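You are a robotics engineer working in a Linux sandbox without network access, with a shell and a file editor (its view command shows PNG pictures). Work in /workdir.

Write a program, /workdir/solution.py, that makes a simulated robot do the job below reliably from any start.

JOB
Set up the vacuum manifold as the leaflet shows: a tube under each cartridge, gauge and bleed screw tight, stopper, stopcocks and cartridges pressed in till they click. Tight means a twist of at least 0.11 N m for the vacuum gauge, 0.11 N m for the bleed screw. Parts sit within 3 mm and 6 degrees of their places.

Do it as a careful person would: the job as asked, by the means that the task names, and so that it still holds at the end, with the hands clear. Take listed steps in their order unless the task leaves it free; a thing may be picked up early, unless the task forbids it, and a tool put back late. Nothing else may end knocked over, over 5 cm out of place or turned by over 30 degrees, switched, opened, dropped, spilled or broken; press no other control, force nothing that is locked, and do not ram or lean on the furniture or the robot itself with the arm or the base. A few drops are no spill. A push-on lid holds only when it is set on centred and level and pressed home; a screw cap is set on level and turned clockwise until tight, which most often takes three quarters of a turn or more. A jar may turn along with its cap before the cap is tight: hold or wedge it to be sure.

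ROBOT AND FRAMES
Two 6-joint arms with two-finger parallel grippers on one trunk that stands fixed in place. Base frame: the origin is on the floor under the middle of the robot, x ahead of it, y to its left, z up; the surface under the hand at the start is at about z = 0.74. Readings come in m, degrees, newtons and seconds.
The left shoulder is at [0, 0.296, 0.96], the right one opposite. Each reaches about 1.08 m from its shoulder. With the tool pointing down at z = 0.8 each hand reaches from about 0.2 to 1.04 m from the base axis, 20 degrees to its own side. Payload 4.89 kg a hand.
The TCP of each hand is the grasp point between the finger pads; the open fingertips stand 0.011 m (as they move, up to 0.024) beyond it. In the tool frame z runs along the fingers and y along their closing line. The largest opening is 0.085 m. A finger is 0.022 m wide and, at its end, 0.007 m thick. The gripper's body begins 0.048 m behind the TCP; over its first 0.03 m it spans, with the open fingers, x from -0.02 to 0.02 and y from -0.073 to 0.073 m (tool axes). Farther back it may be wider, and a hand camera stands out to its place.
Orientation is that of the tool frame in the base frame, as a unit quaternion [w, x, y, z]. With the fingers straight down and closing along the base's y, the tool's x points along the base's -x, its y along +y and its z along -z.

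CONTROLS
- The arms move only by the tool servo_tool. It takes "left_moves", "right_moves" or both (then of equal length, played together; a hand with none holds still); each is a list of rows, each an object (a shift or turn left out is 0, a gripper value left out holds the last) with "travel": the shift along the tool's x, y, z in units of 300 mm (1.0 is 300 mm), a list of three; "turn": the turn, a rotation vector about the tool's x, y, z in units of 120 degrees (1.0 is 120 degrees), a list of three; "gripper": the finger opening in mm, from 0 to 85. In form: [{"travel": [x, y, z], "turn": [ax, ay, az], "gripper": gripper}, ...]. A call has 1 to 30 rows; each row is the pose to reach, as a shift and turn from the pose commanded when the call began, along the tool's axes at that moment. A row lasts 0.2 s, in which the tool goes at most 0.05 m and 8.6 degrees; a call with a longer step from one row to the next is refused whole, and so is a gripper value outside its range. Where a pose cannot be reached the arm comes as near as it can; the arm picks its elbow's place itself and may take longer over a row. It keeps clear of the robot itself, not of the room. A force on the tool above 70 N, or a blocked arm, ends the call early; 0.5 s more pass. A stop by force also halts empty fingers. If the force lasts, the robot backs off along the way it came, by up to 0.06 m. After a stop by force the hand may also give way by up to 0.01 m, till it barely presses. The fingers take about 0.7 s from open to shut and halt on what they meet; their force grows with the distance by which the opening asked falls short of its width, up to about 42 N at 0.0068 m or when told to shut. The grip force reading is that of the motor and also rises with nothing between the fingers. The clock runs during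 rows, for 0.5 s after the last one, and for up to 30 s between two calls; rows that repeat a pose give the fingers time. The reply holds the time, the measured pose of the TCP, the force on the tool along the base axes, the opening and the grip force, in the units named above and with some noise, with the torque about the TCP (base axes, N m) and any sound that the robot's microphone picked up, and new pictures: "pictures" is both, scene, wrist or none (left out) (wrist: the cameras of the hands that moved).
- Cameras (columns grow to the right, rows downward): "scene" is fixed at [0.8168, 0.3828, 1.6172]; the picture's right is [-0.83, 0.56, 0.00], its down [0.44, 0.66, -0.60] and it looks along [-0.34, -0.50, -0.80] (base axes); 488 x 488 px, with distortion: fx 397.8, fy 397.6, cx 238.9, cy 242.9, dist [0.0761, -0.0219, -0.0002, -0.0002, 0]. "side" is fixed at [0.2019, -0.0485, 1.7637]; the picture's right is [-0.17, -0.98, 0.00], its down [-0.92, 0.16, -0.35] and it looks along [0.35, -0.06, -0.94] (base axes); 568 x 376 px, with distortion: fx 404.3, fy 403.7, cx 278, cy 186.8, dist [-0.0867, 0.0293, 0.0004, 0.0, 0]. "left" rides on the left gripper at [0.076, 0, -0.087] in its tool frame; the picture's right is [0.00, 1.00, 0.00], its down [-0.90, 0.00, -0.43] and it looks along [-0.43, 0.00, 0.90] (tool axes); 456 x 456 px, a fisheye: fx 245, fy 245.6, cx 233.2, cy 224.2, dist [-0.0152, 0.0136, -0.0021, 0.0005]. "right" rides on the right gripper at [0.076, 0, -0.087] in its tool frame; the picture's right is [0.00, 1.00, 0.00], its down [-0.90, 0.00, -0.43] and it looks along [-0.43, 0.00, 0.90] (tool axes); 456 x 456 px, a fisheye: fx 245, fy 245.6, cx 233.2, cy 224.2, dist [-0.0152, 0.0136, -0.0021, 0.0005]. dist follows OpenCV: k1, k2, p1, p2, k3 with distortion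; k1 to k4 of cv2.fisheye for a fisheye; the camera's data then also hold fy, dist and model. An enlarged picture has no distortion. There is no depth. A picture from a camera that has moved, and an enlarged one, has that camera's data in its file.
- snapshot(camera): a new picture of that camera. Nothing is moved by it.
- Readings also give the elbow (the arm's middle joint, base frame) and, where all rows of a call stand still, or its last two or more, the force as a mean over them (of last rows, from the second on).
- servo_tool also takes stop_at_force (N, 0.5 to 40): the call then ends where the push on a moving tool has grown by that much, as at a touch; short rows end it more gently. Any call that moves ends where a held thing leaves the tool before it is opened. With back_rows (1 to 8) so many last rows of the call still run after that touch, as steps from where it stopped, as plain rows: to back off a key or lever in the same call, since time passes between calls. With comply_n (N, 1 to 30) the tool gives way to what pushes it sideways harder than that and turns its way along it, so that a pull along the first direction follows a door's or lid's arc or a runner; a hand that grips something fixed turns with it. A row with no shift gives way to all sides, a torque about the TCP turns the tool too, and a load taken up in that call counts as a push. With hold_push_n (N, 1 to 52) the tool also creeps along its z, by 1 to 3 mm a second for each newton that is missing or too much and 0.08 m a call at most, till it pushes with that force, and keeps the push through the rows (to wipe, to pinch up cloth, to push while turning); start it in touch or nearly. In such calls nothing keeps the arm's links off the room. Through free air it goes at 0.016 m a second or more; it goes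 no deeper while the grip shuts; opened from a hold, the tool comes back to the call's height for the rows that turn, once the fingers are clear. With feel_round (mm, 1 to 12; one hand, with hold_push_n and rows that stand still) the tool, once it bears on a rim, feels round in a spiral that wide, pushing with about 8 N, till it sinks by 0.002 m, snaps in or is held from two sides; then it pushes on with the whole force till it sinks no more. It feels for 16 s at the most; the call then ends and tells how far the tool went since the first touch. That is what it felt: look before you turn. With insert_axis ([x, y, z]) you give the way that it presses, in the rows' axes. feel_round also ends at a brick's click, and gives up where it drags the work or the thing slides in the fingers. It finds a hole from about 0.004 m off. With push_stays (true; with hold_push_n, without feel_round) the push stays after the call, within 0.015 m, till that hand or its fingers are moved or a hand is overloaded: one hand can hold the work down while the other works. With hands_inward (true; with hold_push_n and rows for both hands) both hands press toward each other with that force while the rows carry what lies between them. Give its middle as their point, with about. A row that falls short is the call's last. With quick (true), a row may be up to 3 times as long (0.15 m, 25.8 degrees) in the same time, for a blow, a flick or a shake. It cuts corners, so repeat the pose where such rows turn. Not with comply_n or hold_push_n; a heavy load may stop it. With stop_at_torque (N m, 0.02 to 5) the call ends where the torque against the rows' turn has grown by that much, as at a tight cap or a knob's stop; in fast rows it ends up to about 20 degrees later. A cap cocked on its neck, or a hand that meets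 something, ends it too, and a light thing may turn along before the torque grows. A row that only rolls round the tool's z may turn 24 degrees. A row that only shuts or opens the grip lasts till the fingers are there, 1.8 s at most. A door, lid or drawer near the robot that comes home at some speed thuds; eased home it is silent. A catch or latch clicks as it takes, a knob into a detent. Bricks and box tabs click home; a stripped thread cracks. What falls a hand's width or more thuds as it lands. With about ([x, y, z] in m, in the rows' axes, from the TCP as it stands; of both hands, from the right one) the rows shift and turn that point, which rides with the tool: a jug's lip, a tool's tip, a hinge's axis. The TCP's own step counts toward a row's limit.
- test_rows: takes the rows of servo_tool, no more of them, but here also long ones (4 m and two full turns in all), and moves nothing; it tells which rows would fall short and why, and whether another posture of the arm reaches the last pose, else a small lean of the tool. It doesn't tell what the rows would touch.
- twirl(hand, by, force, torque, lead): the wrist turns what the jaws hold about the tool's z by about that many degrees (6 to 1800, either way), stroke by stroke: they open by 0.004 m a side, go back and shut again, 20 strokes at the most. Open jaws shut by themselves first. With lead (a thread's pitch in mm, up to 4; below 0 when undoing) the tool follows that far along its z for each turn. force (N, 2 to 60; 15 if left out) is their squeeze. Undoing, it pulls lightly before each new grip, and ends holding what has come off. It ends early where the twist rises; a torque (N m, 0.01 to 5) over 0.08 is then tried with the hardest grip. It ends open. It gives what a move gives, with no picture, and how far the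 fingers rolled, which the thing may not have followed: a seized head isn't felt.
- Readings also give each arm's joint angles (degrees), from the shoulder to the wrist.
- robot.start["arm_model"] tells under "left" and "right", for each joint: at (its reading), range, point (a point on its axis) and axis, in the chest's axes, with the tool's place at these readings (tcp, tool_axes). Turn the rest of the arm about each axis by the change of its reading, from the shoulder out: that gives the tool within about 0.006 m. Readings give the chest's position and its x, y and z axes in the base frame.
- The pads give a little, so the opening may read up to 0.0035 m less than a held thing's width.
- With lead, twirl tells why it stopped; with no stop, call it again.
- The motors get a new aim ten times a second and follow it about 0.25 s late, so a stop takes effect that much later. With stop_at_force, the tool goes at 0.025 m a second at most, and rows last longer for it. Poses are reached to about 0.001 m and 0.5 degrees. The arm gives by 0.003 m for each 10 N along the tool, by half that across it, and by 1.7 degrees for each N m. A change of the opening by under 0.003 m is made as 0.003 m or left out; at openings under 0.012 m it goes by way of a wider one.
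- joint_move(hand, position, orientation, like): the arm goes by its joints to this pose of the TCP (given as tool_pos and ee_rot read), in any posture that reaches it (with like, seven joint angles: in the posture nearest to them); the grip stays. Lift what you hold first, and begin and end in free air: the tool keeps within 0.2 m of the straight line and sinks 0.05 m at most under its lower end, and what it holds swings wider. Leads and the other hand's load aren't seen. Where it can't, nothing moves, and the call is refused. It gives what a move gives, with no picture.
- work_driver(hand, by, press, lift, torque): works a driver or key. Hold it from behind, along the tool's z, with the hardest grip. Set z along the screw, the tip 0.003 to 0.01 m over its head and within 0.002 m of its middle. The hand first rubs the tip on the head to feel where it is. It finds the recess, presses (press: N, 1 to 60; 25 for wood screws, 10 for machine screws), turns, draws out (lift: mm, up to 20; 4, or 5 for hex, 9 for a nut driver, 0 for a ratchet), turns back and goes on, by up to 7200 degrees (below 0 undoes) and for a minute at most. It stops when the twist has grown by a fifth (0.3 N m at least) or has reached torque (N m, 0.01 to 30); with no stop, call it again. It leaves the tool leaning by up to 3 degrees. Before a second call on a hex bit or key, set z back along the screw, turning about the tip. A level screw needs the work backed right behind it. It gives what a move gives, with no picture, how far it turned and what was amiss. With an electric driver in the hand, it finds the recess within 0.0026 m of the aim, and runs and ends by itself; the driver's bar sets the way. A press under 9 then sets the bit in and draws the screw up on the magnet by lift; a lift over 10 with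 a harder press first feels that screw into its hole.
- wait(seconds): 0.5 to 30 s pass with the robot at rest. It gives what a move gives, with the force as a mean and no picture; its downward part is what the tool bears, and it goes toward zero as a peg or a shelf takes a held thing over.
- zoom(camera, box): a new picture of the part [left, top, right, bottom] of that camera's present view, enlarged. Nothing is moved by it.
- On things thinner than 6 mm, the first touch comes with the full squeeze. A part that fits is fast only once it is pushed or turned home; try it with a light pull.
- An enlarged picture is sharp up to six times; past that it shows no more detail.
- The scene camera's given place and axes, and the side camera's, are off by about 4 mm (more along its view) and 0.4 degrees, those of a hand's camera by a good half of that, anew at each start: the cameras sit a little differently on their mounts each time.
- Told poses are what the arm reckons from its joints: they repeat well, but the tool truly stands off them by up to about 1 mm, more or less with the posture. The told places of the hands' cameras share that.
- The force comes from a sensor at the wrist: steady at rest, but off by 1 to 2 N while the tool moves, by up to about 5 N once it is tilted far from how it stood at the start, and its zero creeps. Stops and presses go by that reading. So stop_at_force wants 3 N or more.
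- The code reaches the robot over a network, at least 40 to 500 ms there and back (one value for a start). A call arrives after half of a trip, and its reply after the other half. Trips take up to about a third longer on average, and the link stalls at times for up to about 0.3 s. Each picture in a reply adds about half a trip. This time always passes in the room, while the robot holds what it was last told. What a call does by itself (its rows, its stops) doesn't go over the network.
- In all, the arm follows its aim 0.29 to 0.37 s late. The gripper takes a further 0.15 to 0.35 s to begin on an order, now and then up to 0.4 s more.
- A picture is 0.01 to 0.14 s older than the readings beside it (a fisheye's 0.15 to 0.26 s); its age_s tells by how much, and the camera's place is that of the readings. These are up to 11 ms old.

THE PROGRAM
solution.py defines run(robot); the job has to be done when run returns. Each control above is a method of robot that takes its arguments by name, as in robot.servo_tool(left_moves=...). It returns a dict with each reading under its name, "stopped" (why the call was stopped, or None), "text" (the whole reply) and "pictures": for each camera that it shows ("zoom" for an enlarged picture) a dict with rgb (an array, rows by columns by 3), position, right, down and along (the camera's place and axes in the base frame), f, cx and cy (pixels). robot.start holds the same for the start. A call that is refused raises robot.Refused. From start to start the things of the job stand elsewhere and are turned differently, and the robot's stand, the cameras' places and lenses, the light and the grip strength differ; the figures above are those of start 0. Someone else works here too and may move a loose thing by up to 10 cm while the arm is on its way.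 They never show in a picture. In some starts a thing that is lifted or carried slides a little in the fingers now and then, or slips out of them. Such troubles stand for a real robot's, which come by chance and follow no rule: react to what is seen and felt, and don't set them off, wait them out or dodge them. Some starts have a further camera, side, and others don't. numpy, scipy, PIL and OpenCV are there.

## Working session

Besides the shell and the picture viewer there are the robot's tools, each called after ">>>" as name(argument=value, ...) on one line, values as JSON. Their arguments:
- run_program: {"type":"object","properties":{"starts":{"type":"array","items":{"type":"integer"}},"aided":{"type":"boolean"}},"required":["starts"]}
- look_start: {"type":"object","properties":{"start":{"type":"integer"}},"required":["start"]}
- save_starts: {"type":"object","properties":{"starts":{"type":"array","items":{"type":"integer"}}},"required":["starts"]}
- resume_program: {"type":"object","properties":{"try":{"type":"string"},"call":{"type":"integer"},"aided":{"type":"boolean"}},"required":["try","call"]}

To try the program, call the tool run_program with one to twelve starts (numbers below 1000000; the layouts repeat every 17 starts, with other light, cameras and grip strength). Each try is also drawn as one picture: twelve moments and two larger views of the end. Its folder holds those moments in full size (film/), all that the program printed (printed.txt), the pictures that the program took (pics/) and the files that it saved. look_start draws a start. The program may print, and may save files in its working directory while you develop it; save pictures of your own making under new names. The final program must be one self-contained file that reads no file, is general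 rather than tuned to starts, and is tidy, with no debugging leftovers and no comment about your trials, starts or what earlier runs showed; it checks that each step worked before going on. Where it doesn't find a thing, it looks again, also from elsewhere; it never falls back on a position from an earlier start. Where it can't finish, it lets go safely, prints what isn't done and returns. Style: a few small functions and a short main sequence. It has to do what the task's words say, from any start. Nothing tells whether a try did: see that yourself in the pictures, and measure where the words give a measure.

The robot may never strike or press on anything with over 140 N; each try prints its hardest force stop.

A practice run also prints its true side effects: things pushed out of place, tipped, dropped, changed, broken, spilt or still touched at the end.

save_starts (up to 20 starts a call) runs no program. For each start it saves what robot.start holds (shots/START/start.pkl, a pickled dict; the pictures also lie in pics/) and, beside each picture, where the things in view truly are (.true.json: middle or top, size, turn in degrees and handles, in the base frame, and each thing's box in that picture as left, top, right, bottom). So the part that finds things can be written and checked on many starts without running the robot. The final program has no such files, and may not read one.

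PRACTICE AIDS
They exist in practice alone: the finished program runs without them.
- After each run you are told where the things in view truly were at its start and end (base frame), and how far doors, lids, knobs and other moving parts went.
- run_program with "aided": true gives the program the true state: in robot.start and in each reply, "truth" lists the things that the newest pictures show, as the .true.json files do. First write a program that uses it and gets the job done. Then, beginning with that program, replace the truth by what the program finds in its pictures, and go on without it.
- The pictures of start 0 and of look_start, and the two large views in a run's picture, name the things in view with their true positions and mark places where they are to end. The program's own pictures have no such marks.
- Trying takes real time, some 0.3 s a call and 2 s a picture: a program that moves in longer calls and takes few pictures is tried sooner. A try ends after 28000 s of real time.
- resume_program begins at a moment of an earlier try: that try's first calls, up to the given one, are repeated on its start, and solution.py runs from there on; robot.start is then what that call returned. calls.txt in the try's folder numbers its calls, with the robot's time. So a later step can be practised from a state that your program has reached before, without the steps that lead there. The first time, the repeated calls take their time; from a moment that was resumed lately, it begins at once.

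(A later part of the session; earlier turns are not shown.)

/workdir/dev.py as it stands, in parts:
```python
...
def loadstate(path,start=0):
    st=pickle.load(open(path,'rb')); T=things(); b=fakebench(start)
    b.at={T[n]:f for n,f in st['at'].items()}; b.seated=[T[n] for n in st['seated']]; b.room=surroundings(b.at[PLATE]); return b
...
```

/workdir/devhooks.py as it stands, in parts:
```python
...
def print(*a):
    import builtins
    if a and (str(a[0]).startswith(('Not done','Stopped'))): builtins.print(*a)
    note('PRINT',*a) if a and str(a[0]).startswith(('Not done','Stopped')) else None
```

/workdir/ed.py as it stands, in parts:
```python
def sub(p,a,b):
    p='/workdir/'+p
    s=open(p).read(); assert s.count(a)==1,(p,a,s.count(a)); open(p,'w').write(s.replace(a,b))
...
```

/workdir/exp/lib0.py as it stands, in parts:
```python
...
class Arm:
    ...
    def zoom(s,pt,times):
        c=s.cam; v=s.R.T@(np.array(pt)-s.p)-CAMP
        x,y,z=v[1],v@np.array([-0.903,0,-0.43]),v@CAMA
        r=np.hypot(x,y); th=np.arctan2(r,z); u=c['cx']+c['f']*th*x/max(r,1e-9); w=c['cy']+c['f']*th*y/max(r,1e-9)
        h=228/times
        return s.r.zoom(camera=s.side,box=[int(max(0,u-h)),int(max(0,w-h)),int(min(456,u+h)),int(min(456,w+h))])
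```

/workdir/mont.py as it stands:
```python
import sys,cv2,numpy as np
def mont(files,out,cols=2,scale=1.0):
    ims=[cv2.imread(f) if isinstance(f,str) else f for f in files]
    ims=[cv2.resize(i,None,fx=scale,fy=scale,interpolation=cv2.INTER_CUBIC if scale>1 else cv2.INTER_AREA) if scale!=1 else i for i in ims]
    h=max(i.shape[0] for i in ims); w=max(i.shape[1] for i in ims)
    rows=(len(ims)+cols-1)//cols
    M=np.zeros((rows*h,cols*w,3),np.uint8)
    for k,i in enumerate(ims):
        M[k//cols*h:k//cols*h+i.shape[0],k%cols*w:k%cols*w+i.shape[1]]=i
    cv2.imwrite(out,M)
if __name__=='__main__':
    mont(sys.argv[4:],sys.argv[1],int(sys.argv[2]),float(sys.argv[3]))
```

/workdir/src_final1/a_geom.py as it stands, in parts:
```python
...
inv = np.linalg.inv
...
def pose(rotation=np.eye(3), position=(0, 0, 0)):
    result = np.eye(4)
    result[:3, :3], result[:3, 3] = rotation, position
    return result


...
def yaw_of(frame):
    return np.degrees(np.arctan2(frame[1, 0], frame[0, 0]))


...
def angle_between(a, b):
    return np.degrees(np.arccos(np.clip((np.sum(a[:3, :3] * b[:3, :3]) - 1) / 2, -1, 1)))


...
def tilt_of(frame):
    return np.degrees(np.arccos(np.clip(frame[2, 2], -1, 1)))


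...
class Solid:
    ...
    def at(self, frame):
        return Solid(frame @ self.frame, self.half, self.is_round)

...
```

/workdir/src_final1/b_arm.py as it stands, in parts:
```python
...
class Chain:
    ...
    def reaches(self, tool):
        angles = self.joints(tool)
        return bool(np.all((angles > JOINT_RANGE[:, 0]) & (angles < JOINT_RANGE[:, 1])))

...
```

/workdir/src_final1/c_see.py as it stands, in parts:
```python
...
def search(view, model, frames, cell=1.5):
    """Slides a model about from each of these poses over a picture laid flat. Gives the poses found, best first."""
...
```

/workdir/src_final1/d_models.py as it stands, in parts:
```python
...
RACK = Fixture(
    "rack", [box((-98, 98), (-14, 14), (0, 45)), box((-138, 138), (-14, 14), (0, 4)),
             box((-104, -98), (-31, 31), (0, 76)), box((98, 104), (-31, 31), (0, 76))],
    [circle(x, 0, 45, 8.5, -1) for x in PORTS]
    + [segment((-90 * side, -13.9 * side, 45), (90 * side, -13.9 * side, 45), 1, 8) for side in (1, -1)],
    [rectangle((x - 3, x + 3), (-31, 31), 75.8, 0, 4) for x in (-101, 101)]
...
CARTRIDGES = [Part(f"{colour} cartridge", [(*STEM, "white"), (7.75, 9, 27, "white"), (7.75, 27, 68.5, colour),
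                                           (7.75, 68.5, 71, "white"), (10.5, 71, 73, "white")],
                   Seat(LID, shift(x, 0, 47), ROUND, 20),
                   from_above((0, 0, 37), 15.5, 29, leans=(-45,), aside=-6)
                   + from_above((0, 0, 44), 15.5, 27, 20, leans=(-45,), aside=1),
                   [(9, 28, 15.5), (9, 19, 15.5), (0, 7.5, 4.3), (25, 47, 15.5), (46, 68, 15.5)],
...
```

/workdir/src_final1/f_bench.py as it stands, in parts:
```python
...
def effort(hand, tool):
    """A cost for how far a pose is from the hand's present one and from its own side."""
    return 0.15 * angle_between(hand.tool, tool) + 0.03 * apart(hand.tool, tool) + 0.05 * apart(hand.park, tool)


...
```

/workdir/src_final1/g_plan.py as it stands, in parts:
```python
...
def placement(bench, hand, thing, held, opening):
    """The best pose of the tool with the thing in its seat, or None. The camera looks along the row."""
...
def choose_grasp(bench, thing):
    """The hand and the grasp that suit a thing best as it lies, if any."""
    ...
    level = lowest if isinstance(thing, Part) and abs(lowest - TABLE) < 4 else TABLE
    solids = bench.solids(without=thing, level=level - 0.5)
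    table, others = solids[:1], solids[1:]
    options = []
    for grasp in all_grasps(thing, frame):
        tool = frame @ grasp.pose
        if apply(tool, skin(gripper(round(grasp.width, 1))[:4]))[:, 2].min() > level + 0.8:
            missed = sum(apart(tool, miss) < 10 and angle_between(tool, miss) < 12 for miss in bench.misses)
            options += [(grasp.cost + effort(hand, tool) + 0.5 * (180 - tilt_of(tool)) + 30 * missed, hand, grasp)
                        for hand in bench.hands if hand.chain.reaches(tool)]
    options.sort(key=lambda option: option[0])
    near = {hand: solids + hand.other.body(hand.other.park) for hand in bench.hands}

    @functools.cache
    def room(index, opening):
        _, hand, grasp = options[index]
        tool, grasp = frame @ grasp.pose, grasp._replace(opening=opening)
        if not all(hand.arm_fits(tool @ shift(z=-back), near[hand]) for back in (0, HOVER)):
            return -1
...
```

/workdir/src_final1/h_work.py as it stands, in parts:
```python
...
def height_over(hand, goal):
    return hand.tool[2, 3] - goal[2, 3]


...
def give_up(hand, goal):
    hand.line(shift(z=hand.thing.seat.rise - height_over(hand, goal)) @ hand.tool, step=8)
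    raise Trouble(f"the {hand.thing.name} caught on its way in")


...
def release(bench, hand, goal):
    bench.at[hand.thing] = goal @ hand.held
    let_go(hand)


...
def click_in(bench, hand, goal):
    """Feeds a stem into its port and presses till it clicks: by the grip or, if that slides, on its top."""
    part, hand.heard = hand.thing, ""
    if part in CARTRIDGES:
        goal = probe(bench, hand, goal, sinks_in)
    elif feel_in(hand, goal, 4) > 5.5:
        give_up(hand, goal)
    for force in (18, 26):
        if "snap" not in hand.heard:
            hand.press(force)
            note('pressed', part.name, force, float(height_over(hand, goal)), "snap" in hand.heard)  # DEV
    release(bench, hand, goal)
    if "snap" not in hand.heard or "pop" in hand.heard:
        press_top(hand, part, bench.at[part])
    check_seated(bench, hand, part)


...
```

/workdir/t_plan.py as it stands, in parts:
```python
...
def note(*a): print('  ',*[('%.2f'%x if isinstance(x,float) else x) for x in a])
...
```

>>> run_program(starts=[5,27,48,111], aided=true)

```text
start 5: the program ran to its end; ended at 17 s after 8 calls; force stops 0; side effects: none; picture: runs/040_start5/film.png
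truly, at the start (base frame, m): manifold tank middle [0.611, -0.04, 0.788], turned -91.0 degrees; collection rack middle [0.819, -0.006, 0.778], turned 42.0 degrees; manifold lid middle [0.423, 0.082, 0.755], turned -82.0 degrees; collection tube middle [0.661, 0.168, 0.781], turned -66.0 degrees; collection tube middle [0.696, 0.184, 0.781], turned -66.0 degrees; collection tube middle [0.731, 0.199, 0.781], turned -66.0 degrees; collection tube middle [0.765, 0.215, 0.781], turned -66.0 degrees; collection tube middle [0.8, 0.23, 0.781], turned -66.0 degrees; red stopcock middle [0.432, -0.158, 0.745], turned -142.0 degrees; red cartridge middle [0.46, -0.233, 0.749], turned 117.0 degrees; yellow stopcock middle [0.699, -0.43, 0.745], turned 32.0 degrees; yellow cartridge middle [0.558, -0.453, 0.749], turned 16.0 degrees; green stopcock middle [0.333, -0.244, 0.745], turned 114.0 degrees; green cartridge middle [0.501, -0.345, 0.749], turned -92.0 degrees; blue stopcock middle [0.476, -0.149, 0.745], turned 163.0 degrees; blue cartridge middle [0.464, -0.413, 0.749], turned -177.0 degrees
truly, at the end (base frame, m): manifold tank middle [0.611, -0.04, 0.788], turned -91.0 degrees; collection rack middle [0.819, -0.006, 0.778], turned 42.0 degrees; manifold lid middle [0.423, 0.082, 0.755], turned -82.0 degrees; collection tube middle [0.661, 0.168, 0.781], turned -66.0 degrees; collection tube middle [0.696, 0.184, 0.781], turned -66.0 degrees; collection tube middle [0.731, 0.199, 0.781], turned -66.0 degrees; collection tube middle [0.765, 0.215, 0.781], turned -66.0 degrees; collection tube middle [0.8, 0.23, 0.781], turned -66.0 degrees; red stopcock middle [0.432, -0.158, 0.745], turned -142.0 degrees; red cartridge middle [0.46, -0.233, 0.749], turned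 117.0 degrees; yellow stopcock middle [0.699, -0.43, 0.745], turned 32.0 degrees; yellow cartridge middle [0.558, -0.453, 0.749], turned 16.0 degrees; green stopcock middle [0.333, -0.244, 0.745], turned 114.0 degrees; green cartridge middle [0.501, -0.345, 0.749], turned -92.0 degrees; blue stopcock middle [0.476, -0.149, 0.745], turned 163.0 degrees; blue cartridge middle [0.464, -0.413, 0.749], turned -177.0 degrees

start 27: the program ran to its end; ended at 15 s after 8 calls; force stops 0; side effects: none; picture: runs/040_start27/film.png
truly, at the start (base frame, m): manifold tank middle [0.715, -0.05, 0.788], turned -90.0 degrees; collection rack middle [0.83, -0.03, 0.778], turned -90.0 degrees; manifold lid middle [0.486, -0.12, 0.755], turned 3.0 degrees; collection tube middle [0.537, 0.165, 0.781], turned -89.0 degrees; collection tube middle [0.575, 0.166, 0.781], turned -89.0 degrees; collection tube middle [0.613, 0.166, 0.781], turned -89.0 degrees; collection tube middle [0.651, 0.167, 0.781], turned -89.0 degrees; collection tube middle [0.689, 0.167, 0.781], turned -89.0 degrees; red stopcock middle [0.826, -0.201, 0.745], turned 65.0 degrees; red cartridge middle [0.733, -0.403, 0.749], turned 2.0 degrees; yellow stopcock middle [0.507, -0.232, 0.745], turned 44.0 degrees; yellow cartridge middle [0.549, -0.29, 0.749], turned -12.0 degrees; green stopcock middle [0.857, -0.337, 0.745], turned 101.0 degrees; green cartridge middle [0.501, -0.364, 0.749], turned 109.0 degrees; blue stopcock middle [0.889, -0.095, 0.745], turned 92.0 degrees; blue cartridge middle [0.826, -0.416, 0.749], turned 177.0 degrees
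truly, at the end (base frame, m): manifold tank middle [0.715, -0.05, 0.788], turned -90.0 degrees; collection rack middle [0.83, -0.03, 0.778], turned -90.0 degrees; manifold lid middle [0.486, -0.12, 0.755], turned 3.0 degrees; collection tube middle [0.537, 0.165, 0.781], turned -89.0 degrees; collection tube middle [0.575, 0.166, 0.781], turned -89.0 degrees; collection tube middle [0.613, 0.166, 0.781], turned -89.0 degrees; collection tube middle [0.651, 0.167, 0.781], turned -89.0 degrees; collection tube middle [0.689, 0.167, 0.781], turned -89.0 degrees; red stopcock middle [0.826, -0.201, 0.745], turned 65.0 degrees; red cartridge middle [0.733, -0.403, 0.749], turned 2.0 degrees; yellow stopcock middle [0.507, -0.232, 0.745], turned 44.0 degrees; yellow cartridge middle [0.549, -0.29, 0.749], turned -12.0 degrees; green stopcock middle [0.857, -0.337, 0.745], turned 101.0 degrees; green cartridge middle [0.501, -0.364, 0.749], turned 109.0 degrees; blue stopcock middle [0.889, -0.095, 0.745], turned 92.0 degrees; blue cartridge middle [0.826, -0.416, 0.749], turned 177.0 degrees

start 48: the program ran to its end; ended at 14 s after 8 calls; force stops 0; side effects: none; picture: runs/040_start48/film.png
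truly, at the start (base frame, m): manifold tank middle [0.726, -0.031, 0.788], turned -89.0 degrees; collection rack middle [0.827, 0.004, 0.778], turned -89.0 degrees; manifold lid middle [0.521, 0.037, 0.755], turned -66.0 degrees; collection tube middle [0.686, 0.247, 0.781], turned -103.0 degrees; collection tube middle [0.723, 0.238, 0.781], turned -103.0 degrees; collection tube middle [0.76, 0.229, 0.781], turned -103.0 degrees; collection tube middle [0.797, 0.22, 0.781], turned -103.0 degrees; collection tube middle [0.834, 0.212, 0.781], turned -103.0 degrees; red stopcock middle [0.494, -0.298, 0.745], turned 30.0 degrees; red cartridge middle [0.624, -0.174, 0.749], turned -121.0 degrees; yellow stopcock middle [0.668, -0.229, 0.745], turned -90.0 degrees; yellow cartridge middle [0.915, -0.012, 0.749], turned 107.0 degrees; green stopcock middle [0.691, -0.43, 0.745], turned 88.0 degrees; green cartridge middle [0.932, -0.116, 0.749], turned -102.0 degrees; blue stopcock middle [0.593, -0.177, 0.745], turned -9.0 degrees; blue cartridge middle [0.54, -0.374, 0.749], turned 81.0 degrees
truly, at the end (base frame, m): manifold tank middle [0.726, -0.031, 0.788], turned -89.0 degrees; collection rack middle [0.827, 0.004, 0.778], turned -89.0 degrees; manifold lid middle [0.521, 0.037, 0.755], turned -66.0 degrees; collection tube middle [0.686, 0.247, 0.781], turned -103.0 degrees; collection tube middle [0.723, 0.238, 0.781], turned -103.0 degrees; collection tube middle [0.76, 0.229, 0.781], turned -103.0 degrees; collection tube middle [0.797, 0.22, 0.781], turned -103.0 degrees; collection tube middle [0.834, 0.212, 0.781], turned -103.0 degrees; red stopcock middle [0.494, -0.298, 0.745], turned 30.0 degrees; red cartridge middle [0.624, -0.174, 0.749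], turned -121.0 degrees; yellow stopcock middle [0.668, -0.229, 0.745], turned -90.0 degrees; yellow cartridge middle [0.915, -0.012, 0.749], turned 107.0 degrees; green stopcock middle [0.691, -0.43, 0.745], turned 88.0 degrees; green cartridge middle [0.932, -0.116, 0.749], turned -102.0 degrees; blue stopcock middle [0.593, -0.177, 0.745], turned -9.0 degrees; blue cartridge middle [0.54, -0.374, 0.749], turned 81.0 degrees

start 111: the program ran to its end; ended at 15 s after 8 calls; force stops 0; side effects: none; picture: runs/040_start111/film.png
truly, at the start (base frame, m): manifold tank middle [0.609, -0.047, 0.788], turned -91.0 degrees; collection rack middle [0.721, 0.026, 0.778], turned -88.0 degrees; manifold lid middle [0.406, -0.026, 0.755], turned -61.0 degrees; collection tube middle [0.478, 0.252, 0.781], turned -110.0 degrees; collection tube middle [0.514, 0.24, 0.781], turned -110.0 degrees; collection tube middle [0.55, 0.227, 0.781], turned -110.0 degrees; collection tube middle [0.585, 0.214, 0.781], turned -110.0 degrees; collection tube middle [0.621, 0.201, 0.781], turned -110.0 degrees; red stopcock middle [0.678, -0.489, 0.745], turned 115.0 degrees; red cartridge middle [0.674, -0.405, 0.754], turned -73.0 degrees; yellow stopcock middle [0.463, -0.27, 0.745], turned 137.0 degrees; yellow cartridge middle [0.394, -0.301, 0.749], turned -59.0 degrees; green stopcock middle [0.818, 0.045, 0.745], turned -159.0 degrees; green cartridge middle [0.496, -0.339, 0.749], turned -107.0 degrees; blue stopcock middle [0.586, -0.443, 0.745], turned 169.0 degrees; blue cartridge middle [0.751, -0.352, 0.749], turned -98.0 degrees
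truly, at the end (base frame, m): manifold tank middle [0.609, -0.047, 0.788], turned -91.0 degrees; collection rack middle [0.721, 0.026, 0.778], turned -88.0 degrees; manifold lid middle [0.406, -0.026, 0.755], turned -61.0 degrees; collection tube middle [0.478, 0.252, 0.781], turned -110.0 degrees; collection tube middle [0.514, 0.24, 0.781], turned -110.0 degrees; collection tube middle [0.55, 0.227, 0.781], turned -110.0 degrees; collection tube middle [0.585, 0.214, 0.781], turned -110.0 degrees; collection tube middle [0.621, 0.201, 0.781], turned -110.0 degrees; red stopcock middle [0.678, -0.489, 0.745], turned 115.0 degrees; red cartridge middle [0.674, -0.405, 0.754], turned -73.0 degrees; yellow stopcock middle [0.463, -0.27, 0.745], turned 137.0 degrees; yellow cartridge middle [0.394, -0.301, 0.749], turned -59.0 degrees; green stopcock middle [0.818, 0.045, 0.745], turned -159.0 degrees; green cartridge middle [0.496, -0.339, 0.749], turned -107.0 degrees; blue stopcock middle [0.586, -0.443, 0.745], turned 169.0 degrees; blue cartridge middle [0.751, -0.352, 0.749], turned -98.0 degrees
```

```bash
cd /workdir && cp v/final1.py solution.py && python3 - <<'E'
import glob,cv2,numpy as np
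ims=[]
for s in (5,27,48,111):
    fs=sorted(glob.glob(f'runs/040_start{s}/pics/*zoom.png'))
    ims.append(cv2.resize(cv2.imread(fs[-3]),(640,640)))
cv2.imwrite('v/a.png',np.vstack([np.hstack(ims[:2]),np.hstack(ims[2:])]))
E
```

```text
(no output)
```

View /workdir/v/a.png

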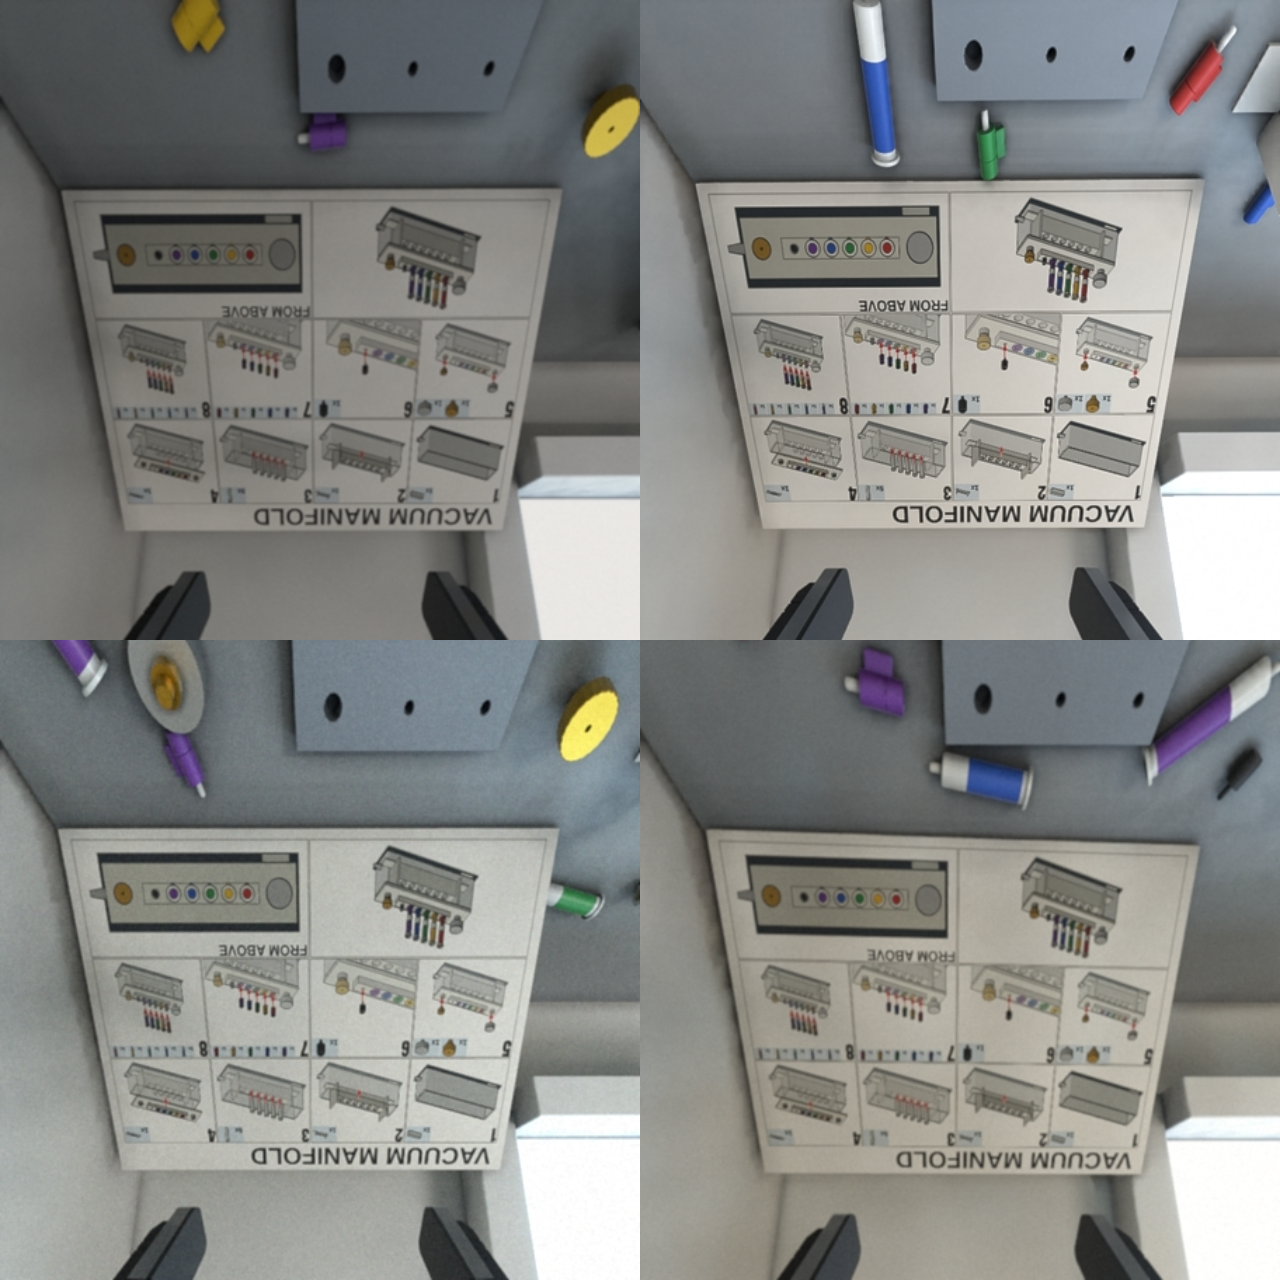

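```bash
cd /workdir && cat > t_rack.py <<'E'
from dev import *
import dev,glob,re
dev.note=lambda *a:None
seen={}
for f in sorted(glob.glob('runs/03[0-3]_start*/state_rack.pkl')):
    S=int(re.search(r'start(\d+)',f)[1]); seen.setdefault(S%17,[]).append((f,S))
for L in sorted(seen):
  for f,S in seen[L][:2]:
    try: b=loadstate(f,S)
    except Exception as e: print(L,S,'ERR',e); continue
    h,g=choose_grasp(b,RACK)
    tool=b.at[RACK]@g.pose
    p=placement(b,h,RACK,inv(g.pose),g.opening)
    print(L,S,h.name,g.use,'rack yaw %.0f'%yaw_of(b.at[RACK]),'end x %.0f'%g.pose[0,3],'tool tilt %.0f'%(180-tilt_of(tool)),'from park %.0f'%angle_between(tool,h.park),'swing %.0f'%angle_between(tool,p), 'seat tilt %.0f'%(180-tilt_of(p)), 'seat y %.0f'%p[1,3])
E
python3 t_rack.py > v/rack0.txt; cat v/rack0.txt
```

```text
0 34 right seat rack yaw -91 end x 101 tool tilt 0 from park 1 swing 0 seat tilt 0 seat y -119
0 68 right seat rack yaw -91 end x 101 tool tilt 0 from park 1 swing 0 seat tilt 0 seat y -116
1 35 right seat rack yaw 90 end x -101 tool tilt 0 from park 0 swing 0 seat tilt 0 seat y -122
1 52 right seat rack yaw 90 end x -101 tool tilt 0 from park 0 swing 0 seat tilt 0 seat y -121
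2 36 right seat rack yaw 87 end x -101 tool tilt 0 from park 3 swing 5 seat tilt 0 seat y -189
2 70 right seat rack yaw 87 end x -101 tool tilt 0 from park 3 swing 3 seat tilt 0 seat y -194
3 54 right seat rack yaw 93 end x -101 tool tilt 0 from park 3 swing 1 seat tilt 0 seat y -138
3 71 right seat rack yaw 92 end x -101 tool tilt 0 from park 2 swing 1 seat tilt 0 seat y -136
4 38 left seat rack yaw 94 end x 101 tool tilt 0 from park 4 swing 7 seat tilt 0 seat y 89
4 55 left seat rack yaw 94 end x 101 tool tilt 0 from park 4 swing 7 seat tilt 0 seat y 88
5 22 right seat rack yaw 41 end x -101 tool tilt 0 from park 49 swing 47 seat tilt 0 seat y -132
5 39 right seat rack yaw 42 end x -101 tool tilt 0 from park 48 swing 47 seat tilt 0 seat y -132
6 23 right seat rack yaw 90 end x -101 tool tilt 0 from park 0 swing 0 seat tilt 0 seat y -143
6 40 right seat rack yaw 90 end x -101 tool tilt 0 from park 0 swing 0 seat tilt 0 seat y -141
7 41 right seat rack yaw 90 end x -101 tool tilt 0 from park 0 swing 2 seat tilt 0 seat y -124
7 58 right seat rack yaw 90 end x -101 tool tilt 0 from park 0 swing 2 seat tilt 0 seat y -124
8 25 right seat rack yaw 90 end x -101 tool tilt 0 from park 0 swing 0 seat tilt 0 seat y -144
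8 42 right seat rack yaw 89 end x -101 tool tilt 0 from park 1 swing 0 seat tilt 0 seat y -140
9 26 left seat rack yaw 92 end x 101 tool tilt 0 from park 2 swing 3 seat tilt 0 seat y 65
9 43 left seat rack yaw 92 end x 101 tool tilt 0 from park 2 swing 3 seat tilt 0 seat y 64
10 27 right seat rack yaw -90 end x 101 tool tilt 0 from park 0 swing 0 seat tilt 0 seat y -139
10 44 right seat rack yaw 90 end x -101 tool tilt 0 from park 0 swing 0 seat tilt 0 seat y -140
11 28 right seat rack yaw 91 end x -101 tool tilt 0 from park 1 swing 2 seat tilt 0 seat y -185
11 62 right seat rack yaw 90 end x -101 tool tilt 0 from park 0 swing 2 seat tilt 0 seat y -185
12 29 right seat rack yaw 90 end x -101 tool tilt 0 from park 0 swing 2 seat tilt 0 seat y -148
12 46 right seat rack yaw 90 end x -101 tool tilt 0 from park 0 swing 2 seat tilt 0 seat y -146
13 30 right seat rack yaw 88 end x -101 tool tilt 0 from park 2 swing 2 seat tilt 0 seat y -142
13 47 left seat rack yaw 88 end x 101 tool tilt 0 from park 2 swing 2 seat tilt 0 seat y 60
14 31 left seat rack yaw 90 end x 101 tool tilt 0 from park 0 swing 1 seat tilt 0 seat y 78
14 48 left seat rack yaw 91 end x 101 tool tilt 0 from park 1 swing 1 seat tilt 0 seat y 79
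15 32 right seat rack yaw 91 end x -101 tool tilt 15 from park 15 swing 1 seat tilt 15 seat y -116
15 49 right seat rack yaw 91 end x -101 tool tilt 15 from park 15 swing 0 seat tilt 15 seat y -117
16 33 right seat rack yaw 93 end x -101 tool tilt 0 from park 3 swing 3 seat tilt 0 seat y -144
16 67 right seat rack yaw 93 end x -101 tool tilt 0 from park 3 swing 3 seat tilt 0 seat y -141
```

```bash
cd /workdir && python3 - <<'E'
from ed import *
sub('src/g_plan.py','''            options += [(grasp.cost + effort(hand, tool) + 0.5 * (180 - tilt_of(tool)) + 30 * missed, hand, grasp)
                        for hand in bench.hands if hand.chain.reaches(tool)]
''','''            cost = grasp.cost + 0.5 * (180 - tilt_of(tool)) + 30 * missed + 25 * tool[0, 0] * (thing is RACK)
            options += [(cost + effort(hand, tool), hand, grasp) for hand in bench.hands if hand.chain.reaches(tool)]
''')
sub('src/h_work.py','''            note('pressed', part.name, force, float(height_over(hand, goal)), "snap" in hand.heard)  # DEV
    release(bench, hand, goal)
''','''            note('pressed', part.name, force, float(height_over(hand, goal)), "snap" in hand.heard)  # DEV
    if part in CARTRIDGES and "snap" not in hand.heard and hand.tries < 3:
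        give_up(hand, goal)
    release(bench, hand, goal)
''')
E
python3 build.py; python3 t_rack.py > v/rack1.txt; diff v/rack0.txt v/rack1.txt; grep -h "held .* cartridge" runs/03[1-3]_start*/log.txt | awk '{print $5,$6}' | sort -n | awk '{a[NR]=$0} END{for(i=1;i<=NR;i+=int(NR/25))print a[i]}'; grep -h "held .* cartridge" runs/03[1-3]_start*/log.txt | awk '$5!=$6'
```

```text
2016 lines
0.35 0.37
0.41 0.41
0.42 0.42
0.43 0.43
0.44 0.44
0.45 0.45
0.45 0.45
0.46 0.46
0.47 0.47
0.47 0.47
0.48 0.48
0.48 0.48
0.49 0.49
0.50 0.50
0.50 0.50
0.51 0.51
0.51 0.51
0.52 0.52
0.52 0.52
0.52 0.52
0.53 0.53
0.53 0.53
0.54 0.54
0.54 0.54
0.56 0.56
0.57 0.57
0.60 0.60
## held purple cartridge 0.45 0.48 d[0.1 0.0 -1.1 | -1.0 0.5 0.0] gap 15.00
## held purple cartridge 0.44 0.45 d[0.4 -0.0 0.0 | -2.2 0.6 -0.1] gap 15.50
## held blue cartridge 0.46 0.47 d[0.1 0.5 1.4 | 2.1 -0.0 0.0] gap 15.50
## held yellow cartridge 0.45 0.46 d[0.5 -0.3 -1.2 | -1.5 0.5 -0.0] gap 15.60
## held purple cartridge 0.41 0.42 d[0.3 0.5 2.8 | -2.8 0.5 -0.0] gap 15.50
## held green cartridge 0.37 0.51 d[-0.0 -0.2 -0.8 | -1.8 0.3 -0.0] gap 15.20
## held yellow cartridge 0.42 0.45 d[0.0 0.1 -1.2 | 0.3 0.4 -0.0] gap 15.60
## held red cartridge 0.35 0.37 d[0.3 0.5 2.2 | -1.5 0.6 -0.0] gap 15.60
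## held purple cartridge 0.45 0.49 d[-0.3 -0.0 2.6 | -3.1 -0.1 -0.0] gap 15.10
## held red cartridge 0.42 0.43 d[-0.2 -0.0 0.1 | 1.5 -0.5 -0.0] gap 15.60
## held blue cartridge 0.45 0.48 d[-0.1 -0.3 -1.7 | -0.3 1.0 -0.1] gap 15.20
## held red cartridge 0.38 0.49 d[0.4 -0.2 -1.1 | -1.4 0.8 -0.1] gap 15.20
## held green cartridge 0.49 0.54 d[-0.7 -0.0 -0.6 | -2.6 -0.1 0.0] gap 15.40
## held yellow cartridge 0.47 0.50 d[-0.1 -0.3 -1.4 | -2.6 -0.4 0.0] gap 15.20
## held yellow cartridge 0.39 0.46 d[0.3 0.5 2.7 | -2.3 0.3 -0.0] gap 15.10
## held purple cartridge 0.39 0.41 d[-0.2 0.6 2.6 | -2.5 -0.0 -0.0] gap 15.50
```

```bash
cd /workdir && grep -l "TROUBLE the .* cartridge did not click" runs/*/log.txt; for f in $(grep -l "TROUBLE the .* cartridge did not click" runs/03*/log.txt); do echo $f; grep -n "=====.*cartridge\|did not click" $f; done; cat build.py
```

```text
runs/023_start0/log.txt
runs/023_start2/log.txt
runs/023_start3/log.txt
runs/028_start11/log.txt
runs/028_start14/log.txt
runs/028_start15/log.txt
runs/028_start19/log.txt
runs/028_start20/log.txt
runs/031_start29/log.txt
runs/033_start71/log.txt
runs/033_start85/log.txt
runs/031_start29/log.txt
777:## ===== red cartridge call 461 t 1236.10
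818:## ===== yellow cartridge call 488 t 1289.50
847:## ===== green cartridge call 508 t 1326.40
890:## ===== blue cartridge call 541 t 1399.10
933:## TROUBLE the blue cartridge did not click
986:## ===== purple cartridge call 605 t 1540.80
runs/033_start71/log.txt
1268:## ===== red cartridge call 853 t 3596.20
1297:## ===== yellow cartridge call 873 t 3637.90
1348:## TROUBLE the yellow cartridge did not click
2580:## ===== green cartridge call 1460 t 5472.30
2626:## ===== blue cartridge call 1494 t 5561.70
2657:## ===== purple cartridge call 1516 t 5611.50
runs/033_start85/log.txt
693:## ===== red cartridge call 449 t 1180.60
755:## TROUBLE the red cartridge did not click
841:## ===== yellow cartridge call 545 t 1389.80
890:## ===== green cartridge call 582 t 1466.00
935:## ===== blue cartridge call 617 t 1543.80
972:## ===== purple cartridge call 643 t 1593.10
"""python3 build.py [final | exp/file.py | -] [state.pkl] [stop=name]"""
import glob,sys,base64,re
args=[a for a in sys.argv[1:] if '=' not in a]; opts=dict(a.split('=') for a in sys.argv[1:] if '=' in a)
what=args[0] if args else '-'
files=sorted(glob.glob('/workdir/src/[a-z]_*.py'))
text='\n\n\n'.join(open(f).read().strip('\n') for f in files)+'\n'
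if what=='final':
    text=''.join(l for l in text.splitlines(True) if not l.rstrip().endswith('# DEV'))
else:
    text+='\n\n'+open('/workdir/devhooks.py').read()
    if len(args)>1: text+='\nSTATE=%r\n'%base64.b64encode(open(args[1],'rb').read())
    if 'stop' in opts: text+='\nSTOP=%r\n'%opts['stop'].replace('_',' ')
    if what!='-': text+='\n\n'+open(what).read()
    if len(args)>1:
        import pickle; s=pickle.load(open('/workdir/shots/0/start.pkl','rb'))
        text+='''
_run=run
def run(robot):
    pics={n:robot.snapshot(camera=n)['pictures'][n] for n in ('left','right')}
    robot.start={'arm_model':%r,**robot.wait(seconds=0.5),'pictures':pics}
    _run(robot)
'''%(s['arm_model'],)
compile(text,'solution.py','exec')
open('/workdir/solution.py','w').write(text)
print(len(text.splitlines()),'lines')
```

```bash
cd /workdir && ./lg 033_start85 "===== red cartridge" 70 170 | tail -45; echo; ./lg 033_start71 "===== yellow cartridge" 56 170 | tail -28; ls runs/033_start71/*.pkl | head -30
```

```text
## pressed red cartridge 18 8.05 False
471 1225.1s r n6 -> (613.4 39.4 951.9 -105.9 135.8) gap 15.5 F[-1.4 -1.4 0.6] 
472 1227.1s r n14 saf=6 -> (613.1 39.2 946.8 -105.9 135.7) gap 15.5 F[-0.7 -0.4 2.3] STOP 7 force |
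## touch red cartridge 8.05
473 1229.5s r n8 hold_push_n=18 insert_axis=[0.6985065855360082, 0.010150660752444252, 0.7155316303624295] -> (613.3 39.3 946.5 -105.6 135.1) gap 15.5 F[-2.7 -1.9 17.8] 
## pressed red cartridge 18 7.75 False
474 1231.5s r n6 -> (615.3 37.0 952.3 -105.9 135.8) gap 15.5 F[-0.9 -1.2 0.4] 
475 1233.5s r n14 saf=6 -> (615.1 36.9 946.9 -105.8 135.6) gap 15.5 F[-1.3 -1.2 2.1] STOP 7 force |
## touch red cartridge 8.15
476 1235.9s r n8 hold_push_n=18 insert_axis=[0.6999847947694007, 0.01171603031442825, 0.714061637203198] -> (615.0 37.1 946.6 -105.5 134.8) gap 15.5 F[-3.3 -1.1 18.4] 
## pressed red cartridge 18 7.85 False
477 1237.9s r n6 -> (611.8 37.2 951.8 -106.5 135.7) gap 15.5 F[-1. -0.9 1. ] 
478 1240.0s r n14 saf=6 -> (611.9 37.2 946.9 -106.4 135.5) gap 15.5 F[-0.9 -0.7 2.1] STOP 8 force |
## touch red cartridge 8.15
479 1242.4s r n8 hold_push_n=18 insert_axis=[0.7006624822174247, 0.004916094256153136, 0.7134759407507598] -> (611.4 37.5 946.6 -105.5 134.7) gap 15.5 F[-2.5 -1.4 18.7] 
## pressed red cartridge 18 7.85 False
480 1244.3s r n6 -> (615.3 34.9 951.5 -106.2 136.1) gap 15.5 F[-0.5 -1. 1. ] 
481 1247.6s r n14 saf=6 -> (614.7 34.8 938.5 -106.1 135.8) gap 15.5 F[-1.1 -1.1 2.3] STOP 13 force |
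## touch red cartridge -0.25
482 1250.0s r n8 hold_push_n=18 insert_axis=[0.6976125862732457, 0.010581185560569972, 0.7163970393470973] -> (614.6 34.3 938.2 -105.8 135.1) gap 15.5 F[-3.2 -3.3 17.6] 
## pressed red cartridge 18 -0.55 False
483 1252.3s r n8 hold_push_n=18 insert_axis=[0.7054809797530113, 0.011920348308616824, 0.7086285998341673] -> (614.6 34.2 938.2 -105.6 134.8) gap 15.5 F[-1.9 -2.6 19.1] 
## pressed red cartridge 18 -0.55 False
484 1254.7s r n8 hold_push_n=26 insert_axis=[0.7098091417675522, 0.014210933424475214, 0.7042506880610171] -> (614.6 33.9 938.0 -105.4 134.4) gap 15.5 F[-2.5 -2.5 25.5] 
## pressed red cartridge 26 -0.75 False
485 1256.7s r n2 -> (614.8 34.1 938.2 -105.4 134.4) gap 27.3 F[-1. -0.8 1.4] heard: thud
486 1258.9s r n7 -> (601.4 -8.5 972.3 -106.5 135.9) gap 27.3 F[-1.1 -0.3 1. ] 
487 1261.4s r n9 -> (620.0 52.6 990.6 -106.1 179.7) gap 0.0 F[-0.6 -0.5 0.1] 
488 1265.6s r n17 saf=5 -> (620.3 52.9 969.5 -106.3 179.7) gap 0.0 F[-1. -0.8 0.4] 
## touch None -4.91
## pressed top red cartridge -4.91 False
489 1268.0s r n8 -> (620.6 53.0 1025.0 -106.3 179.7) gap 0.0 F[-0.6 -0.6 -0.7] 
## TROUBLE the red cartridge did not click
## plan red cartridge right seat w 15.50 less 0 room 25.83 (616.9 40.1 935.8 -106.3 135.0)
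490 1271.9s r n11 -> (608.2 9.6 967.9 -106.1 135.0) gap 38.9 F[-0.6 -1.3 1. ] 
492 1273.8s r n5 -> (556.6 13.8 978.7 -106.2 135.0) gap 38.9 F[-0.4 -1. 0.8] 
## measure red cartridge 0.32 43 (624.0 73.8 884.7 -108.7 87.5) was (620.5 52.5 877.4 73.7 0.0)
## TROUBLE the red cartridge is not where it was
494 1281.0s r n15 -> (401.0 -339.6 1200.9 -179.7 179.7) gap 38.9 F[-0.6 -0.4 -0.2] 
495 1285.1s l n16 -> (690.7 52.3 947.1 -179.9 176.1) gap 85.3 F[0. 0.5 0.4] 
497 1288.1s l n7 -> (795.3 40.7 1046.9 -149.9 175.8) gap 85.3 F[0.2 0.1 0.3] 
499 1292.9s l n10 -> (545.0 41.0 1047.7 -149.9 175.8) gap 85.3 F[0.4 0.5 0.3] 
501 1297.8s l n10 -> (794.9 230.7 1046.8 -149.9 175.8) gap 85.3 F[ 0. -0.4 0.7] 
503 1301.4s l n9 -> (544.6 230.6 1047.3 -149.9 175.9) gap 85.3 F[ 0.3 -0.2 0.2] 
505 1304.6s l n8 -> (400.3 340.5 1198.9 179.9 179.8) gap 85.3 F[0.2 0.2 0.4] 

902 3716.8s l n3 -> (705.6 -1.6 949.2 -103.6 134.8) gap 15.7 F[-0.8 1. -1.8] 
903 3720.8s l n15 saf=6 -> (705.5 -1.7 931.1 -103.6 134.8) gap 15.7 F[-0.5 0.3 -2.1] 
## touch yellow cartridge -4.95
904 3723.4s l n8 hold_push_n=18 insert_axis=[0.7088534228411718, -0.00457205125683962, 0.7053409964504114] -> (705.6 -1.9 909.7 -103.5 134.1) gap 15.7 F[-3.6 3.6 18.4] 
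## pressed yellow cartridge 18 -26.35 False
905 3725.9s l n8 hold_push_n=18 insert_axis=[0.717685366229514, 0.0003542316675105295, 0.6963674242954891] -> (705.7 -2.0 909.7 -103.5 134.1) gap 15.7 F[-3.2 3.7 18.1] 
## pressed yellow cartridge 18 -26.35 False
906 3728.7s l n8 hold_push_n=26 insert_axis=[0.717685366229514, 0.0003542316675105295, 0.6963674242954891] -> (705.8 -2.4 909.6 -103.4 133.9) gap 15.7 F[-4.3 4.4 26.6] 
## pressed yellow cartridge 26 -26.45 False
907 3731.4s l n2 -> (706.3 -2.9 909.6 -103.7 133.7) gap 29.1 F[-0.1 0.7 -2.4] 
908 3733.8s l n7 -> (694.5 -46.5 943.0 -103.9 134.7) gap 29.1 F[-0.7 1.3 -2.4] 
909 3736.6s l n9 -> (708.8 10.3 991.2 -103.8 179.6) gap 0.0 F[-0.6 0.7 -2.2] 
910 3741.0s l n17 saf=5 -> (708.5 10.0 969.6 -103.8 179.6) gap 0.0 F[-0.3 0.5 -1.4] 
## touch None -5.15
## pressed top yellow cartridge -5.15 False
911 3743.6s l n8 -> (708.0 10.4 1024.1 -103.8 179.5) gap 0.0 F[-0.8 1.2 -2.4] 
## TROUBLE the yellow cartridge did not click
## plan yellow cartridge left seat w 15.50 less 0 room 9.36 (705.3 -2.3 936.1 -103.4 135.0)
912 3747.7s l n11 -> (698.1 -32.9 967.8 -103.2 135.1) gap 38.7 F[-0.7 1.3 -1.8] 
914 3750.3s l n5 -> (646.8 -31.8 978.5 -103.1 135.2) gap 38.7 F[-0.6 0.5 -1.8] 
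## measure yellow cartridge 0.32 43 (706.1 -0.2 948.8 179.7 179.9) was (708.3 10.2 877.8 -103.4 0.0)
## TROUBLE the yellow cartridge is not where it was
916 3757.7s l n12 -> (708.7 80.0 947.5 -90.3 175.9) gap 85.1 F[-0.6 1. -2.9] 
918 3761.4s l n6 -> (584.4 75.4 1048.3 -90.2 175.9) gap 85.1 F[-0.3 0.8 -1.9] 
## plan yellow cartridge left seat w 15.50 less 0 room 6.06 (715.0 -3.2 894.1 -105.6 135.1)
920 3770.7s l n13 -> (706.8 -33.8 926.3 -105.9 135.2) gap 38.7 F[-0.7 1. -1.9] 
922 3773.2s l n5 -> (655.8 -31.5 937.2 -105.9 135.2) gap 38.7 F[-0.6 1.2 -2. ] 
## measure yellow cartridge 0.37 43 (858.1 509.8 842.6 -109.2 87.3) was (717.7 9.3 835.7 -0.0 0.6)
runs/033_start71/fits.pkl
runs/033_start71/state_bleed_screw.pkl
runs/033_start71/state_blue_cartridge.pkl
runs/033_start71/state_blue_stopcock.pkl
runs/033_start71/state_gauge.pkl
runs/033_start71/state_green_cartridge.pkl
runs/033_start71/state_green_stopcock.pkl
runs/033_start71/state_lid.pkl
runs/033_start71/state_purple_cartridge.pkl
runs/033_start71/state_purple_stopcock.pkl
runs/033_start71/state_rack.pkl
runs/033_start71/state_red_cartridge.pkl
runs/033_start71/state_red_stopcock.pkl
runs/033_start71/state_stopper.pkl
runs/033_start71/state_tube_1.pkl
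runs/033_start71/state_tube_2.pkl
runs/033_start71/state_tube_3.pkl
runs/033_start71/state_tube_4.pkl
runs/033_start71/state_tube_5.pkl
runs/033_start71/state_yellow_cartridge.pkl
runs/033_start71/state_yellow_stopcock.pkl
runs/033_start71/views.pkl
```

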